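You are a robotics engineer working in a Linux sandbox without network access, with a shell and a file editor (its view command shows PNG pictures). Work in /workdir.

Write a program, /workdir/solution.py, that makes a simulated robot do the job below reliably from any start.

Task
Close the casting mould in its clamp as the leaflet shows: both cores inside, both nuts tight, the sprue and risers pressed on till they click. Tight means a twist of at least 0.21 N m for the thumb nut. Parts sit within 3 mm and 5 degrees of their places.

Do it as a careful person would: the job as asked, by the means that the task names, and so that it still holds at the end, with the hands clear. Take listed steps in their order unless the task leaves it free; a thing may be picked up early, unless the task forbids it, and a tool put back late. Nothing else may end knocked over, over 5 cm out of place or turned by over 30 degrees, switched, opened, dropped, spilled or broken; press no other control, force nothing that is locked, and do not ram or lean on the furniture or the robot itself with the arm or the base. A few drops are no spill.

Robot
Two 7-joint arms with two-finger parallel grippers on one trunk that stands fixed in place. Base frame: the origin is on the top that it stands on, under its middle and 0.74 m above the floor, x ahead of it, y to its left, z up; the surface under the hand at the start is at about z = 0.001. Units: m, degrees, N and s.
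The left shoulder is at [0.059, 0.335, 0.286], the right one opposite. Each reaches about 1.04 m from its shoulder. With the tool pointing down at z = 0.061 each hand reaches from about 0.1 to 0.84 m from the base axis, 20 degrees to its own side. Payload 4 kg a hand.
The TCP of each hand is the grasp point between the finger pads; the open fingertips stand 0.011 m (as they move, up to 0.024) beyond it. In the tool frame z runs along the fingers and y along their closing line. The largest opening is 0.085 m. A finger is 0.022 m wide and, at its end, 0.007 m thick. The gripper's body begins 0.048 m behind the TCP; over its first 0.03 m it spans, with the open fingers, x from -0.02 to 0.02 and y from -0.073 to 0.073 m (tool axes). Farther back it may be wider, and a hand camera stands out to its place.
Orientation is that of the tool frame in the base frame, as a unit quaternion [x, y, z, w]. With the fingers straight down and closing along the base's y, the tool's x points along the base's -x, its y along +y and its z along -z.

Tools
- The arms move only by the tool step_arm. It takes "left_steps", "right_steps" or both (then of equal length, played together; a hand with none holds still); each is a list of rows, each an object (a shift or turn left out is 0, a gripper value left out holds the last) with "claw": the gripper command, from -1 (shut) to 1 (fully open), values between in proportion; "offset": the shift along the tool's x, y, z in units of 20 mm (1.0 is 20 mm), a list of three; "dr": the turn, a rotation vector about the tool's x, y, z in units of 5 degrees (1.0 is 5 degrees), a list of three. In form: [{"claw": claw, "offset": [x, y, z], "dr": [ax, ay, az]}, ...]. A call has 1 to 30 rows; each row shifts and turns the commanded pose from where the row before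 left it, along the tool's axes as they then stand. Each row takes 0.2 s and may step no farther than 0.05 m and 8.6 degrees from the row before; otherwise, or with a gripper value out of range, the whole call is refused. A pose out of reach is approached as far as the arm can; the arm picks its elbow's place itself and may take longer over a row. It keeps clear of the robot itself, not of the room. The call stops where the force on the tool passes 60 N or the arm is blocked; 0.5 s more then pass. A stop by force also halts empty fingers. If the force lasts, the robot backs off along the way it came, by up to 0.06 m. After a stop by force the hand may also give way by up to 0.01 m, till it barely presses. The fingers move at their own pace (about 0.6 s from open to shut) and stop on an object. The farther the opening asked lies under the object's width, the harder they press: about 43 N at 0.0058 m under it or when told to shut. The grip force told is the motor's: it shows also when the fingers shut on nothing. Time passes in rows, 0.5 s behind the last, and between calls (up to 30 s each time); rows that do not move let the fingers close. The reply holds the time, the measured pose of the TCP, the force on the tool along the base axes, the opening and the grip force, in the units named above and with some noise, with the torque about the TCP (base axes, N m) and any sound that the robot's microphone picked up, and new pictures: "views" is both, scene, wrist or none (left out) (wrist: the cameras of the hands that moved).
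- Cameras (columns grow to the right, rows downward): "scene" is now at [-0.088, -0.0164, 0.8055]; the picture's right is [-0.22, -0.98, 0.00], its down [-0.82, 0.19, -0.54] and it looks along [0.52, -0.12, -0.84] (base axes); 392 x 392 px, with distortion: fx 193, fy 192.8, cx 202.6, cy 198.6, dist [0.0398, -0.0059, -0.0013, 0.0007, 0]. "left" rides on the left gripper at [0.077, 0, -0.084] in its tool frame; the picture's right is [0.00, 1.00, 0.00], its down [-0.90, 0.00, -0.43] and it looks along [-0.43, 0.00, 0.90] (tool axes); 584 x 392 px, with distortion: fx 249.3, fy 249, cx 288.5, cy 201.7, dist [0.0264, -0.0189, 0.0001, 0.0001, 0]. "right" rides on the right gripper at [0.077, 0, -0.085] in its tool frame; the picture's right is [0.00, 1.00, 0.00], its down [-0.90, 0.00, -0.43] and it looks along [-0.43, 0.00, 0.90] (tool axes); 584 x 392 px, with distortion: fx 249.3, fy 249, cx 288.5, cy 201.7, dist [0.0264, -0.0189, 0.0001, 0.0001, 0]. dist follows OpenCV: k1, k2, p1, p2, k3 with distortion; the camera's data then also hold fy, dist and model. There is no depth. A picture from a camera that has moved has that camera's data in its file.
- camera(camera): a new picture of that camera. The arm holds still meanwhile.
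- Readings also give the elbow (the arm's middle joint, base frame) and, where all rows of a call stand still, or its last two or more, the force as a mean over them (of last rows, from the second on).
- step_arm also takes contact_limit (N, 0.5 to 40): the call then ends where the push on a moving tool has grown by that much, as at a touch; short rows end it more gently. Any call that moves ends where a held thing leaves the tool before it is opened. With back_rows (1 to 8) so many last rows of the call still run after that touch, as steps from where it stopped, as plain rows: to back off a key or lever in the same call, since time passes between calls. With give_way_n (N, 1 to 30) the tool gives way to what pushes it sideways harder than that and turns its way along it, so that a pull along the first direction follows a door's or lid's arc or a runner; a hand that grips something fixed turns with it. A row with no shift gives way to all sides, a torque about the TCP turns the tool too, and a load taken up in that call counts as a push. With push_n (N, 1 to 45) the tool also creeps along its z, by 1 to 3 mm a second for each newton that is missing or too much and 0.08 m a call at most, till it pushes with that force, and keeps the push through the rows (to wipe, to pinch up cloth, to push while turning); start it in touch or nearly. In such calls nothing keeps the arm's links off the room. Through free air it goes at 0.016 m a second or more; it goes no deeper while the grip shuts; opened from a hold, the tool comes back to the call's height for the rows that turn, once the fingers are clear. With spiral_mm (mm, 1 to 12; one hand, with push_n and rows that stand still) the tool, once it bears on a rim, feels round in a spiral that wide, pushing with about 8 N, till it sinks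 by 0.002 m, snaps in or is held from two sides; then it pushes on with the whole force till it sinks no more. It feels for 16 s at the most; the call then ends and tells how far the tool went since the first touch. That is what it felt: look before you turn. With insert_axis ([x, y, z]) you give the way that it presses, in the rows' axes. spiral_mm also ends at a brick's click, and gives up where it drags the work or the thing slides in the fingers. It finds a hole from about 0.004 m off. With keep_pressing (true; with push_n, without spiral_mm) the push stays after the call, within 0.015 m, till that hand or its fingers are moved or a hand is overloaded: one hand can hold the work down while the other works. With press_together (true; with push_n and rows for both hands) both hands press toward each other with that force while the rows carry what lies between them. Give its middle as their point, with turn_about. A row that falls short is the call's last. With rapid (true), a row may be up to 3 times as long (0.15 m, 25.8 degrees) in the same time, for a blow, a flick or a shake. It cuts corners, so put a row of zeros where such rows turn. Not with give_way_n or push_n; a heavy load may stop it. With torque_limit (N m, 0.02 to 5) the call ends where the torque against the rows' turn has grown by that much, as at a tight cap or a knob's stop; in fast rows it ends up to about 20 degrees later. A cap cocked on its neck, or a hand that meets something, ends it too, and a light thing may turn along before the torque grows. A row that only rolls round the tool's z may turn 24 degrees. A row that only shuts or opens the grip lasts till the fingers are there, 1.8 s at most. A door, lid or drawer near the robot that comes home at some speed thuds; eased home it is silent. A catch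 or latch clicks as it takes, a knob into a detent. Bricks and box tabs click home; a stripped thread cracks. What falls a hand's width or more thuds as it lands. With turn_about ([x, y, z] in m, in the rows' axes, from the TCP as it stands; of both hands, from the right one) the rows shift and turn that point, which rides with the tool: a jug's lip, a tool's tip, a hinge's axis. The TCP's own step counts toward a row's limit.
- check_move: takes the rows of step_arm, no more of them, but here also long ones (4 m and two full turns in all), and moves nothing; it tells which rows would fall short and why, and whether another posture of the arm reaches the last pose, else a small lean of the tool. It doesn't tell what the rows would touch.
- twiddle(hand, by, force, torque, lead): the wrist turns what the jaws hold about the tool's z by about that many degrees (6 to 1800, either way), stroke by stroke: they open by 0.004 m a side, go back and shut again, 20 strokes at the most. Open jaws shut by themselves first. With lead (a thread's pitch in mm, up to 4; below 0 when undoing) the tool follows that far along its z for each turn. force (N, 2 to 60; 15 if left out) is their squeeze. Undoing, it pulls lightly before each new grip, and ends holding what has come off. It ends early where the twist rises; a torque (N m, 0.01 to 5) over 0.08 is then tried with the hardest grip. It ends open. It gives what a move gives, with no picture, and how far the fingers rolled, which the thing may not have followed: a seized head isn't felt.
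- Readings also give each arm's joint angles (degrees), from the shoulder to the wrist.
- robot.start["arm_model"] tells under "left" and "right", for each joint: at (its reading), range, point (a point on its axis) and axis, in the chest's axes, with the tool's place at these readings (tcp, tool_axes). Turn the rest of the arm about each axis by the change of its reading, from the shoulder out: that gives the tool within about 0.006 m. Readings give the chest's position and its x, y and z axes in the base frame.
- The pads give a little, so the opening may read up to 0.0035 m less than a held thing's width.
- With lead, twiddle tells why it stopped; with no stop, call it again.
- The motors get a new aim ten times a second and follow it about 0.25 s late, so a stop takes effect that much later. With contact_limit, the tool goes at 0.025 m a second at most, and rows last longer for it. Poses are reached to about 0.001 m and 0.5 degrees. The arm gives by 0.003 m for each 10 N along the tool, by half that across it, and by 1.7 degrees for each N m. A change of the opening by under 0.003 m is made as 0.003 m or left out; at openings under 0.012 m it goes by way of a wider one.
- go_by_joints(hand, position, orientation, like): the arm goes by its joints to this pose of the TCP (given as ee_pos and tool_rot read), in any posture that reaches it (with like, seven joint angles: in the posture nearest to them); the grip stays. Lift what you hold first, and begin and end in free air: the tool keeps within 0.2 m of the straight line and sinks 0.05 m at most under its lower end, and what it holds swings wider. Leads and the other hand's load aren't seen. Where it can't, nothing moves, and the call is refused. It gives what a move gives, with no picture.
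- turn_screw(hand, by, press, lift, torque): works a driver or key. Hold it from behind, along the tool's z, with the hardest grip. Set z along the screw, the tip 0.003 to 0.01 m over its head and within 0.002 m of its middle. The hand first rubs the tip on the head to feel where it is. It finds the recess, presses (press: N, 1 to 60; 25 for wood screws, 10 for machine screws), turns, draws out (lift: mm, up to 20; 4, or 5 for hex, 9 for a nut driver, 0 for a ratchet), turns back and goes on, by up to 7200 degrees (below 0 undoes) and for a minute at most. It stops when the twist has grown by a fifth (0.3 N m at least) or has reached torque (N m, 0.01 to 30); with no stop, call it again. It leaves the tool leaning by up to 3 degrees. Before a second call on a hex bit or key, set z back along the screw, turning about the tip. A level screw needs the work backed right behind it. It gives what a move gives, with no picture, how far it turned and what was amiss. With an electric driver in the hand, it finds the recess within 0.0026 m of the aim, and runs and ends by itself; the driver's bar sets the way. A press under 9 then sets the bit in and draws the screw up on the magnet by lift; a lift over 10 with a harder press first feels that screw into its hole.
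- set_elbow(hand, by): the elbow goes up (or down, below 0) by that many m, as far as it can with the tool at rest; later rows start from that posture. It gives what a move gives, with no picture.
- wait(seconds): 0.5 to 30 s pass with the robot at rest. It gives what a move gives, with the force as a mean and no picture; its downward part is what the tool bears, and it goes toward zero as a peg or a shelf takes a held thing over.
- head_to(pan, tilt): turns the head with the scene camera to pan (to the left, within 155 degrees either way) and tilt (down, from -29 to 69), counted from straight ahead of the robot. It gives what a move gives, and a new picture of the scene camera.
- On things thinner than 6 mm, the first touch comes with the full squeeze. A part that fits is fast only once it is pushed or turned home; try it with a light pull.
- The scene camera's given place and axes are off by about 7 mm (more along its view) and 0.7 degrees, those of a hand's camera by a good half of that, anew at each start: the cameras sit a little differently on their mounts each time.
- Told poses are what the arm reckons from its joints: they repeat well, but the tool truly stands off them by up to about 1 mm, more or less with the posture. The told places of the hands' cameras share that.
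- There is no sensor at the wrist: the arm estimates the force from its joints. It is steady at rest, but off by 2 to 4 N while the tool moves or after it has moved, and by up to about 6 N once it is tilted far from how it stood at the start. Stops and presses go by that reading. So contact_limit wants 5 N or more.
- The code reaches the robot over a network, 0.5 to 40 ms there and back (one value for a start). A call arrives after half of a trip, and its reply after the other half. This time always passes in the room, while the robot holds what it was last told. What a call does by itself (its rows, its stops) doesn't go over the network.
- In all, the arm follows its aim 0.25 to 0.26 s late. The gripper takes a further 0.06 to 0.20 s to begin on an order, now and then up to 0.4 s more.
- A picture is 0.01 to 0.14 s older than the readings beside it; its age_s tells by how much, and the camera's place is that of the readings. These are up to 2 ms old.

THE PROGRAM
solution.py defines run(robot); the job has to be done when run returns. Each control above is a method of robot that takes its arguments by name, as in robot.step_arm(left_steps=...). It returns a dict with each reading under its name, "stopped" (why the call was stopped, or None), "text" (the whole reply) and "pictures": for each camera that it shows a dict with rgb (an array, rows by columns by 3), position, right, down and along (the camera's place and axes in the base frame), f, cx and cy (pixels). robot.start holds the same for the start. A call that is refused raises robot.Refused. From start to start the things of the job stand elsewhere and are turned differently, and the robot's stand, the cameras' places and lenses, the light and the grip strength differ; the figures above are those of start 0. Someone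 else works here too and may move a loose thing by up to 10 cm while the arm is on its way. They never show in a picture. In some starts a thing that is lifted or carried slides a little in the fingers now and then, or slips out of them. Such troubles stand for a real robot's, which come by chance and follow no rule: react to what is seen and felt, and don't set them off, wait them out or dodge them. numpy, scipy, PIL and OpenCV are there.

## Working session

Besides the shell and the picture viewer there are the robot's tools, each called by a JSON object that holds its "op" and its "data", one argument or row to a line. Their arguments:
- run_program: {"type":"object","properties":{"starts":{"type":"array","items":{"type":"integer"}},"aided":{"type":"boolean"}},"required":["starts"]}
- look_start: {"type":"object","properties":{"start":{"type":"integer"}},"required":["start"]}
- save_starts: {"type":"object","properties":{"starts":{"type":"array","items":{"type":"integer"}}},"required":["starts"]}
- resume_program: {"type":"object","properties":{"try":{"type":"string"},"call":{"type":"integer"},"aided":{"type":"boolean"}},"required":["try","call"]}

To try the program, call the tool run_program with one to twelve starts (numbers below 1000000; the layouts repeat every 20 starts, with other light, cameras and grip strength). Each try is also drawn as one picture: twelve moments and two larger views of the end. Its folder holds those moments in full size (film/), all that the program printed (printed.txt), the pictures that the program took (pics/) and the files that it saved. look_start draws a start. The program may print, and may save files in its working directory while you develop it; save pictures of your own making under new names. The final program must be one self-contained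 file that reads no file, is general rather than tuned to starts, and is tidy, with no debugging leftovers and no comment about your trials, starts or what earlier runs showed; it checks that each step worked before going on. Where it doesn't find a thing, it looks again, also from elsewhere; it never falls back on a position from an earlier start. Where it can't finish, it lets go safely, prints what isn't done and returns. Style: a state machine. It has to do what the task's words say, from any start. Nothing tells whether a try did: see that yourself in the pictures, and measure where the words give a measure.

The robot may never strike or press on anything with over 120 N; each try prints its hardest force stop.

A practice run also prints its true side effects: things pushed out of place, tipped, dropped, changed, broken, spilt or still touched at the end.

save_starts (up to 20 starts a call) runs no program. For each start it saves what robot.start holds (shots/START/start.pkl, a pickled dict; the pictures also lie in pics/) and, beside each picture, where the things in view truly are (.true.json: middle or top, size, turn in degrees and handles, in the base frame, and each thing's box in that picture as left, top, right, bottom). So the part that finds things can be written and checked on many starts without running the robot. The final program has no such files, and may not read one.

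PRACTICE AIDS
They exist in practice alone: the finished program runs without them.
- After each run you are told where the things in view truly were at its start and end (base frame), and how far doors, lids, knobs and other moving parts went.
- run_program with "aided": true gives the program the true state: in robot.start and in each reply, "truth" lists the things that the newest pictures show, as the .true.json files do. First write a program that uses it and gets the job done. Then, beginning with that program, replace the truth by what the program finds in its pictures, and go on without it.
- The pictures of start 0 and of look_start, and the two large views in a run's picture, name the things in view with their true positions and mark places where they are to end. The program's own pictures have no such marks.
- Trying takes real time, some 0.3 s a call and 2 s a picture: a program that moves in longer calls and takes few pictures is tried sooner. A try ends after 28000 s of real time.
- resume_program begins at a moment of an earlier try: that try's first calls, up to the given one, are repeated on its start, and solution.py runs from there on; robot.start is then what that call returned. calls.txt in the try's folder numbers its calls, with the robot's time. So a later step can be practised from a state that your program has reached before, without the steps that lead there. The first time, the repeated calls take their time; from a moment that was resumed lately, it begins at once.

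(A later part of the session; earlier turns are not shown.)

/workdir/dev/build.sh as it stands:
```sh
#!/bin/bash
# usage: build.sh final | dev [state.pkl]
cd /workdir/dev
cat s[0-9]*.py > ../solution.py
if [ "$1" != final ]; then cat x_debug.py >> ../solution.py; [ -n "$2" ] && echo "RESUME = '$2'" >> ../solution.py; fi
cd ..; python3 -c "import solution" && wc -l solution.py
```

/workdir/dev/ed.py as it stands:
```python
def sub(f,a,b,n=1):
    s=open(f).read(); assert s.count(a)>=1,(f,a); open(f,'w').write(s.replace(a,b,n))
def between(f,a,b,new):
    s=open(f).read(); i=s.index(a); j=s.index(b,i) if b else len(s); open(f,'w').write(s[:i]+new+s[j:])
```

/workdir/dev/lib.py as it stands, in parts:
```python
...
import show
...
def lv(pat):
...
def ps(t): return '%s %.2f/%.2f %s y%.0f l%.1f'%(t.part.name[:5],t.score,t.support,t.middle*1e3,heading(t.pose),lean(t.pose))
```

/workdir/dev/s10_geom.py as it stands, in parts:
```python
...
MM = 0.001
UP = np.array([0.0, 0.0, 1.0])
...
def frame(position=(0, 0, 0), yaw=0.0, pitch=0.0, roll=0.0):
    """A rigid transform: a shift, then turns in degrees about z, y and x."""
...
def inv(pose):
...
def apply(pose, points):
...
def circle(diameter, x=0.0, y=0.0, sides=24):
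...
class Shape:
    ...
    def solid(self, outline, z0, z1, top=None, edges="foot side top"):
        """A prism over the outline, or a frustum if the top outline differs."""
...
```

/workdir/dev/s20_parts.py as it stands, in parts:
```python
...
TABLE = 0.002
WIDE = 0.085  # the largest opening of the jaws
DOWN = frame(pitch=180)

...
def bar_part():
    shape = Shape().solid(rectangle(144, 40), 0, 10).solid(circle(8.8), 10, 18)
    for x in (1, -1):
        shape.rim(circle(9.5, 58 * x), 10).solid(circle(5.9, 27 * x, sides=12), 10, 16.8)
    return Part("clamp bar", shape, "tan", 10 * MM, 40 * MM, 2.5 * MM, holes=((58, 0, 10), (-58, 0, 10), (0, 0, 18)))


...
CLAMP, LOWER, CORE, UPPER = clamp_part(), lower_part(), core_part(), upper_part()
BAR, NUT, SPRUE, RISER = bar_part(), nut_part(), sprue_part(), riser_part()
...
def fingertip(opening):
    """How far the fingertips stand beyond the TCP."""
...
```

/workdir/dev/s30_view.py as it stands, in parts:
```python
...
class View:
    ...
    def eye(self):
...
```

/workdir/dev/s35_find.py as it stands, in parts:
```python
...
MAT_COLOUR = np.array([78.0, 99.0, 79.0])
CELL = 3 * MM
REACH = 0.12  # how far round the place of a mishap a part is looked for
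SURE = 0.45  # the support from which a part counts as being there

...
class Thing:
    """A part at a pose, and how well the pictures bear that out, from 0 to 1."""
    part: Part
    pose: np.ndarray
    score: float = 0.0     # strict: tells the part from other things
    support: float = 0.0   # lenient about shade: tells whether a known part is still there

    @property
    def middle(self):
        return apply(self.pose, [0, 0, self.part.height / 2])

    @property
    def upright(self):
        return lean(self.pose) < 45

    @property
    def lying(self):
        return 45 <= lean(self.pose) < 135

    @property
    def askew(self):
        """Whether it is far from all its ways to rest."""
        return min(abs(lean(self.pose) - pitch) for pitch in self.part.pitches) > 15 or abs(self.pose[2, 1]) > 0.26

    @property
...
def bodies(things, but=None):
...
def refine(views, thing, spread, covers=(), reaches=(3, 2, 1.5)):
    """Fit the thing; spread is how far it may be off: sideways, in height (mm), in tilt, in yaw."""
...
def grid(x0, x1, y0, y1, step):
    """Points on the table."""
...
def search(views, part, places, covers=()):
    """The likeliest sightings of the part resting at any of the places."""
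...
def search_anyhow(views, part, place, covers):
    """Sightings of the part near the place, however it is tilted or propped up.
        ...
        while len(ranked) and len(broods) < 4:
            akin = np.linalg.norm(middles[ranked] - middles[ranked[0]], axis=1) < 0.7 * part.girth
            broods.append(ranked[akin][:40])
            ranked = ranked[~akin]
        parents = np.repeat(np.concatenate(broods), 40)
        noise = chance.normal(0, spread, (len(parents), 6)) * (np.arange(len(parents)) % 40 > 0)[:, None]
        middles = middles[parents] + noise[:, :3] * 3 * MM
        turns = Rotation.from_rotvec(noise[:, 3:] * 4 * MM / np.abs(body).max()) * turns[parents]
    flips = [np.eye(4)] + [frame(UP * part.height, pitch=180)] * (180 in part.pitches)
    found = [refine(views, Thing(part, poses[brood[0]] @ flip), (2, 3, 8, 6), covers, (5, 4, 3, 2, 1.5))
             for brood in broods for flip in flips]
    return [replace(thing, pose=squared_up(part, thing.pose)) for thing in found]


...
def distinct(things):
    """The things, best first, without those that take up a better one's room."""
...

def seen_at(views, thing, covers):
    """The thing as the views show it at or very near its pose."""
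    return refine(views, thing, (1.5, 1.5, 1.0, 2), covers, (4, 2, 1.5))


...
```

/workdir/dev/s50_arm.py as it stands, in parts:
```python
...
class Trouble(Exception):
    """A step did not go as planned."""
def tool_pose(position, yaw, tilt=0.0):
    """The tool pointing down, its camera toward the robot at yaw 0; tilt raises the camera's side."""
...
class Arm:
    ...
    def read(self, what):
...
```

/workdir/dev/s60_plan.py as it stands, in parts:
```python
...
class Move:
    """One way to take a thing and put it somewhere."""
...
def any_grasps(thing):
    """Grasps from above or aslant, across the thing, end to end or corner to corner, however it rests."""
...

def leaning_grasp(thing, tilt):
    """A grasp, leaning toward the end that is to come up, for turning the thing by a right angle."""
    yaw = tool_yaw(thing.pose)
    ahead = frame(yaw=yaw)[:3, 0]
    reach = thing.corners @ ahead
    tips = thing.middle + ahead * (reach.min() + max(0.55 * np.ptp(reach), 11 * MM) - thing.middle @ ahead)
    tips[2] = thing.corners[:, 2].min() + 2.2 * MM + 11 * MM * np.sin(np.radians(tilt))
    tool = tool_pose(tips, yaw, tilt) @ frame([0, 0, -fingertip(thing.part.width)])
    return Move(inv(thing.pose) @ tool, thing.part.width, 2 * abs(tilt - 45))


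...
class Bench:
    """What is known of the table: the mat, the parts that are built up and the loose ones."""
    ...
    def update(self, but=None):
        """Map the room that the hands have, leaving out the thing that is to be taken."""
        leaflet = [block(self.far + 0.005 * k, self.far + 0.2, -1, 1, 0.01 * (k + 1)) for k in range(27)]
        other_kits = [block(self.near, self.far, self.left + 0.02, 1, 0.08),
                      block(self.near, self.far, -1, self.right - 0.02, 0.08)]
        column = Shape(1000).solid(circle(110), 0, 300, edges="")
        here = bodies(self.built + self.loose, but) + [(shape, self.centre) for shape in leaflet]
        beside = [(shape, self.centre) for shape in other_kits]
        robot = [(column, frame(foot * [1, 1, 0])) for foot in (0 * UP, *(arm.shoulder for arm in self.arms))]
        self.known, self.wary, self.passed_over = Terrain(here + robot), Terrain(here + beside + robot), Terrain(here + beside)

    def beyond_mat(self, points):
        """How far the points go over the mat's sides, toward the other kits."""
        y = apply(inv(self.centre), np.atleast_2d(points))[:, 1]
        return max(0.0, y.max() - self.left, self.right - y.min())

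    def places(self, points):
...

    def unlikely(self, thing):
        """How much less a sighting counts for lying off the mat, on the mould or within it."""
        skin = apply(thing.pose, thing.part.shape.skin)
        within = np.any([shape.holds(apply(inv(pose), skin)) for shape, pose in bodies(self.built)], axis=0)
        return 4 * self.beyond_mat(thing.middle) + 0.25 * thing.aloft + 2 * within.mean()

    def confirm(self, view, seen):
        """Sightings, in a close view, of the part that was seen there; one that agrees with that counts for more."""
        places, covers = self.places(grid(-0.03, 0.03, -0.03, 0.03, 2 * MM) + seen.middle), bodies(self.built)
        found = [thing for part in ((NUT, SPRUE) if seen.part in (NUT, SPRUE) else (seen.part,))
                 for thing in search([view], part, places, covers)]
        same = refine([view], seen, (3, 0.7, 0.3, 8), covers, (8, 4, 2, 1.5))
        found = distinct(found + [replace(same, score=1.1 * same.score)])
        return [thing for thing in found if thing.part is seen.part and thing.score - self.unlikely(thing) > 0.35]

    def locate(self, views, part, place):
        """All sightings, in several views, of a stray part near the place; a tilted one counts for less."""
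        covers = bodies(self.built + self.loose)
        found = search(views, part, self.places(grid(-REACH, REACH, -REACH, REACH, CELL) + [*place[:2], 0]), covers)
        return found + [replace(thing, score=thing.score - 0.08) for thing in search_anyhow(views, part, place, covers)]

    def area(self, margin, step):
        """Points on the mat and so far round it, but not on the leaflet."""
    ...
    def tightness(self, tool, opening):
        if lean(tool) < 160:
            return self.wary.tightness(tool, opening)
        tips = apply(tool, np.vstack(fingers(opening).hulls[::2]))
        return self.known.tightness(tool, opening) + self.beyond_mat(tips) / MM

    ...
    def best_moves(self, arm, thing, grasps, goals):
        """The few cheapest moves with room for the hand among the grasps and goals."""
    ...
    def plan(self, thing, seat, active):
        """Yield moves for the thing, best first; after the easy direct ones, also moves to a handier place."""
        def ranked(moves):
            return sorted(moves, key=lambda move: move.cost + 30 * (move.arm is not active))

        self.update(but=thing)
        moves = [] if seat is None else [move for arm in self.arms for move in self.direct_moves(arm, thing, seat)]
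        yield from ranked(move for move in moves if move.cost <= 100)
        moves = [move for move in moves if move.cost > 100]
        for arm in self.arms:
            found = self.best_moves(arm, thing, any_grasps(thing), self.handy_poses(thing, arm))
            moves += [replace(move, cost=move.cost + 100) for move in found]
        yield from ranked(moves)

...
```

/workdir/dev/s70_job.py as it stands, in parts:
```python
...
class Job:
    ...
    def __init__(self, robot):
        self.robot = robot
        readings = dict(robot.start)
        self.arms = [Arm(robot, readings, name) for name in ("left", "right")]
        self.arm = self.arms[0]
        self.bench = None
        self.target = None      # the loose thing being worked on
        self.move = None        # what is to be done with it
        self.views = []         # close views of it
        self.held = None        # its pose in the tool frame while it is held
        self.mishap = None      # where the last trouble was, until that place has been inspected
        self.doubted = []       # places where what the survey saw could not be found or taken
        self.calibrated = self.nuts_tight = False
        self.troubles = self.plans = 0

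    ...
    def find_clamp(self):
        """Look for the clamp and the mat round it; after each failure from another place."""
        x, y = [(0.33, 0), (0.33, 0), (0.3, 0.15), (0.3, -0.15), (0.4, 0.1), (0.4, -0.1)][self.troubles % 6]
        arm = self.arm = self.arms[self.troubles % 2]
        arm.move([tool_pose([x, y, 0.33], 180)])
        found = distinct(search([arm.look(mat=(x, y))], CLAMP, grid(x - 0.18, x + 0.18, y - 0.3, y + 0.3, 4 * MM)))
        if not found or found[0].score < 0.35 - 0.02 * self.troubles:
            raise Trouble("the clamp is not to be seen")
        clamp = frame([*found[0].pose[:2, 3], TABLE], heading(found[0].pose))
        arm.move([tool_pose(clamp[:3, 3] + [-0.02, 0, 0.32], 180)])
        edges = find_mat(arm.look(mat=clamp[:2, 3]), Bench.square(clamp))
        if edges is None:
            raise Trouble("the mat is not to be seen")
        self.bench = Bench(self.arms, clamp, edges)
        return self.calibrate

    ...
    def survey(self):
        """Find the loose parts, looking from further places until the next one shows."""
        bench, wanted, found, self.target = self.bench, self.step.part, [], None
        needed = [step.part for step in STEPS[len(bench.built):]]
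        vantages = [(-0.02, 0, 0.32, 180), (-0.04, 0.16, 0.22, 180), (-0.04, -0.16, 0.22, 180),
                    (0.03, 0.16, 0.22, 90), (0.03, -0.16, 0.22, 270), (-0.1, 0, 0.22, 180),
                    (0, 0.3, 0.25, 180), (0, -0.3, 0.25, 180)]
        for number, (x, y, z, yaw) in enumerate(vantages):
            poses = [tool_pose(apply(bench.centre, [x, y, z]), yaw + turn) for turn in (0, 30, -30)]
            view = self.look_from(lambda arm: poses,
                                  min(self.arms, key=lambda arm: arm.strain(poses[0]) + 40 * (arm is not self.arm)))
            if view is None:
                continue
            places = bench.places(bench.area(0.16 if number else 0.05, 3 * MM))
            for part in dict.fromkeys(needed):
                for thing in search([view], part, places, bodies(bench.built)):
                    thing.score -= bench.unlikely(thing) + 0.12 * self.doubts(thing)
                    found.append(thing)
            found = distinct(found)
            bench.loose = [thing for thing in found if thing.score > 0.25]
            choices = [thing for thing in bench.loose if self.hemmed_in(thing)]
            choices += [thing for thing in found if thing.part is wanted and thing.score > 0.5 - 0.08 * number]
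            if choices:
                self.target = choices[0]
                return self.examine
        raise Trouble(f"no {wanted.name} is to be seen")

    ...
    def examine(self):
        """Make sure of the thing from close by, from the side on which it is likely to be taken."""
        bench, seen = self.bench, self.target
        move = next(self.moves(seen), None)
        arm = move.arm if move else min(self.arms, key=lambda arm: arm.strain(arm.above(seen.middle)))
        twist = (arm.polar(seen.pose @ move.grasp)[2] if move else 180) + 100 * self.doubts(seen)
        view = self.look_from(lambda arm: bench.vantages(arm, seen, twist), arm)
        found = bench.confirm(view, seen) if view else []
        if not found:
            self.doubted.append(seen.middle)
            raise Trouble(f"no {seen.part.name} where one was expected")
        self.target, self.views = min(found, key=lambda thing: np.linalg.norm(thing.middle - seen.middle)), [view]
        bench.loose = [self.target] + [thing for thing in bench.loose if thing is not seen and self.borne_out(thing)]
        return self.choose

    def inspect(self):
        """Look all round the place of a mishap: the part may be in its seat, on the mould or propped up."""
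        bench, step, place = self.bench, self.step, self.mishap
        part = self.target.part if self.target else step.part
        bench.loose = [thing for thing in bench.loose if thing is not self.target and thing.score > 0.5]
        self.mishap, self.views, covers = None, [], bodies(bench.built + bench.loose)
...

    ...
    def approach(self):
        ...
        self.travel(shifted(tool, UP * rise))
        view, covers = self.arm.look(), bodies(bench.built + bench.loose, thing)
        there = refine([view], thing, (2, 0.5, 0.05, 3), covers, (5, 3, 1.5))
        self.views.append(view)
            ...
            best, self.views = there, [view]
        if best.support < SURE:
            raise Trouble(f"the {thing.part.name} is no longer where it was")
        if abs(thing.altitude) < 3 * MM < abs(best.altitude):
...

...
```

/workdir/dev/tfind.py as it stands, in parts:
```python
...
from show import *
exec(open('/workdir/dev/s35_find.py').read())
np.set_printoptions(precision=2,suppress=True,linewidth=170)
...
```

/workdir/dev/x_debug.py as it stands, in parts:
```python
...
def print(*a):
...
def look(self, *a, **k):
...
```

```bash
cd /workdir/dev; python3 - <<'E'
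from ed import *
sub('s35_find.py','''    @property
    def corners(self):
        return apply(self.pose, np.vstack(self.part.shape.hulls))
''','''    @property
    def corners(self):
        return apply(self.pose, np.vstack(self.part.shape.hulls))

    @property
    def ways_up(self):
        """Itself and, if its part may rest upside down, itself turned over."""
        over = Thing(self.part, self.pose @ frame(UP * self.part.height, pitch=180))
        return [self, over] if 180 in self.part.pitches else [self]
''')
sub('s35_find.py','''    flips = [np.eye(4)] + [frame(UP * part.height, pitch=180)] * (180 in part.pitches)
    found = [refine(views, Thing(part, poses[brood[0]] @ flip), (2, 3, 8, 6), covers, (5, 4, 3, 2, 1.5))
             for brood in broods for flip in flips]
''','''    found = [refine(views, thing, (2, 3, 8, 6), covers, (5, 4, 3, 2, 1.5))
             for brood in broods for thing in Thing(part, poses[brood[0]]).ways_up]
''')
sub('s35_find.py','''def seen_at(views, thing, covers):''','''def seen_again(views, thing, covers):
    """The thing as the last view shows it, together with the earlier ones if they agree."""
    there = refine(views[-1:], thing, (2, 0.5, 0.05, 3), covers, (5, 3, 1.5))
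    level, free = (refine(views, there, spread, covers) for spread in ((1, 1, 0.05, 2), (2, 2, 6, 2)))
    best = free if free.support > level.support + 0.1 else level
    return best if best.support > 0.75 * there.support else replace(there, score=0.75 * there.score)


def seen_at(views, thing, covers):''')
between('s70_job.py','''        view, covers = self.arm.look(), bodies(bench.built + bench.loose, thing)
        there =''','''        if best.support < SURE:
            raise Trouble(f"the {thing.part.name} is no longer''','''        self.views.append(self.arm.look())
        best = max((seen_again(self.views, way, bodies(bench.built + bench.loose, thing))
                    for way in thing.ways_up[:1 if thing.lying else 2]),
                   key=lambda seen: seen.score + 0.05 * (seen.upright == thing.upright))
''')
sub('s60_plan.py','''        y = apply(inv(self.centre), np.atleast_2d(points))[:, 1]
        return max(0.0, y.max() - self.left, self.right - y.min())
''','''        y = apply(inv(self.centre), points)[..., 1]
        return np.maximum(y - self.left, self.right - y).clip(0)
''')
sub('s60_plan.py','self.beyond_mat(tips) / MM','self.beyond_mat(tips).max() / MM')
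sub('s60_plan.py','''    def unlikely(self, thing):''','''    def zones(self, margin):
        """Places on the table, on the mould and among the other kits, to be searched apart."""
        places = self.places(self.area(margin, CELL))
        zone = (places[:, 2] > TABLE + MM) + 2 * (self.beyond_mat(places) > GAP)
        return [places[zone == each] for each in np.unique(zone)]

    def unlikely(self, thing):''')
sub('s60_plan.py','''        return [thing for thing in found if thing.part is seen.part and thing.score - self.unlikely(thing) > 0.35]
''','''        return [thing for thing in found if thing.part is seen.part and thing.score - self.unlikely(thing) > 0.5
                and self.beyond_mat(thing.middle) < GAP]
''')
sub('s60_plan.py','''        """Sightings, in a close view, of the part that was seen there; one that agrees with that counts for more."""''','''        """Sightings of the part that was seen there which one close view leaves in no doubt."""''')
sub('s60_plan.py','''        return found + [replace(thing, score=thing.score - 0.08) for thing in search_anyhow(views, part, place, covers)]
''','''        found += [replace(thing, score=thing.score - 0.08) for thing in search_anyhow(views, part, place, covers)]
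        return [replace(thing, score=thing.score - min(8 * self.beyond_mat(thing.middle), 0.3)) for thing in found]
''')
sub('s60_plan.py','self.left + 0.02, 1, 0.08','self.left + GAP, 1, 0.08')
sub('s60_plan.py','self.right - 0.02, 0.08','self.right - GAP, 0.08')
sub('s35_find.py','''CELL = 3 * MM
''','''CELL = 3 * MM
GAP = 0.02    # between the mat and those of the other kits
''')
sub('s70_job.py','''            places = bench.places(bench.area(0.16 if number else 0.05, 3 * MM))
            for part in dict.fromkeys(needed):
                for thing in search([view], part, places, bodies(bench.built)):
''','''            for part, places in product(dict.fromkeys(needed), bench.zones(0.16 if number > 2 else 0.05)):
                for thing in search([view], part, places, bodies(bench.built)):
''')
sub('s70_job.py','''            self.doubted.append(seen.middle)
            raise Trouble(f"no {seen.part.name} where one was expected")
''','''            self.doubted.append(seen.middle)
            self.unclear = seen.middle
            return self.inspect
''')
s=open('s70_job.py').read().replace('self.mishap = None      # where the last trouble was, until that place has been inspected','self.unclear = None     # the place of a mishap or a doubtful sighting, until it has been inspected').replace('self.mishap','self.unclear')
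s=s.replace('"""Look all round the place of a mishap: the part may be in its seat, on the mould or propped up."""','"""Look all round an unclear place: the part may be in its seat, on the mould or propped up."""')
s=s.replace('''        found = distinct(search([arm.look(mat=(x, y))], CLAMP, grid(x - 0.18, x + 0.18, y - 0.3, y + 0.3, 4 * MM)))
''','''        view = arm.look(mat=(x, y))
        found = search([view], CLAMP, grid(x - 0.18, x + 0.18, y - 0.3, y + 0.3, 4 * MM))
        found = distinct(found + [refine([view], thing, (3, 5, 1, 3), reaches=(6, 4, 2, 1.5)) for thing in found])
''').replace('found[0].score < 0.35 - 0.02 * self.troubles','found[0].score < 0.4 - 0.02 * self.troubles')
open('s70_job.py','w').write(s)
E
sed -i 's/REACH = 0.12  # how far round the place of a mishap a part is looked for/REACH = 0.12  # how far round an unclear place a part is looked for/' s35_find.py
cd ..; dev/build.sh dev
cat > /tmp/t17.py <<'E'
exec(open('/workdir/dev/lib.py').read())
for g in (('v029','v030','v031'),('v033','v034','v035')):
    vs=[lv('026_start41/'+n) for n in g]; b=Bench([],vs[0].built[0].pose,(-.166,.154,-.238,.238)); b.built=vs[0].built
    print([ps(t) for t in sorted(b.locate(vs,CORE,np.array([.304,-.225,0])),key=lambda t:-t.score)[:3]])
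v=lv('026_start41/v022'); b.built=v.built
for m in (.05,.16):
    t0=time.time(); F=[t for z in b.zones(m) for t in search([v],CORE,z,bodies(b.built))]
    print([(ps(t),round(b.unlikely(t),2)) for t in distinct(F)[:6]],time.time()-t0)
E
python3 /tmp/t17.py
```

```text
1973 solution.py
['core 0.02/0.52 [ 188.98 -252.85   43.08] y20 l84.6', 'core -0.00/0.60 [ 365.86 -293.48    8.65] y-99 l90.0', 'core -0.05/0.59 [ 390.85 -265.08    8.48] y73 l90.0']
['core -0.05/0.55 [ 310.63 -261.05    7.98] y177 l90.0', 'core -0.12/0.57 [ 364.93 -197.14    8.81] y152 l90.0', 'core -0.12/0.52 [ 390.91 -264.83    8.46] y179 l90.0']
[('core 0.60/0.80 [319.39  65.44  24.52] y176 l90.0', np.float64(0.25)), ('core 0.58/0.75 [109.06  48.83   8.45] y69 l90.0', np.float64(0.0)), ('core 0.55/0.74 [318.98 116.85  24.49] y-174 l90.0', np.float64(0.35)), ('core 0.47/0.78 [319.13  96.87  24.52] y-176 l90.0', np.float64(0.35)), ('core 0.45/0.72 [167.32 379.04  13.47] y-2 l0.0', np.float64(0.19)), ('core 0.41/0.59 [151.84 377.21  13.6 ] y69 l0.0', np.float64(0.18))] 1.2889313697814941
[('core 0.76/0.90 [ 381.24 -235.39    8.33] y0 l90.0', np.float64(0.37)), ('core 0.72/0.86 [ 382.61 -260.42    8.76] y-11 l90.0', np.float64(0.47)), ('core 0.60/0.80 [319.15 123.24  24.51] y-176 l90.0', np.float64(0.25)), ('core 0.60/0.80 [319.27  65.41  24.51] y173 l90.0', np.float64(0.25)), ('core 0.57/0.74 [108.72  49.08   8.33] y80 l90.0', np.float64(0.0)), ('core 0.56/0.76 [ 141.19 -220.49   13.53] y53 l0.0', np.float64(0.31))] 1.9796521663665771
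```

```bash
cd /workdir/dev; python3 - <<'E'
from ed import *
sub('s60_plan.py','''def leaning_grasp(thing, tilt):''','''def spigot_grasps(thing):
    """Grasps of the bar by its middle spigot, for when there is no room beside it."""
    top = UP * (BAR.height + 1.5 * MM + fingertip(SPIGOT))
    return [Move(tool_pose(top, turn), SPIGOT, 150) for turn in (0, 180) if thing.part is BAR]


def leaning_grasp(thing, tilt):''')
sub('s60_plan.py','''self.best_moves(arm, thing, any_grasps(thing), self''','''self.best_moves(arm, thing, any_grasps(thing) + spigot_grasps(thing), self''')
sub('s20_parts.py','''DOWN = frame(pitch=180)''','''SPIGOT = 0.0088  # the width of the one in the middle of the bar
DOWN = frame(pitch=180)''')
sub('s20_parts.py','solid(circle(8.8), 10, 18)','solid(circle(SPIGOT / MM), 10, 18)')
E
cd ..; dev/build.sh dev
```

```text
1980 solution.py
```

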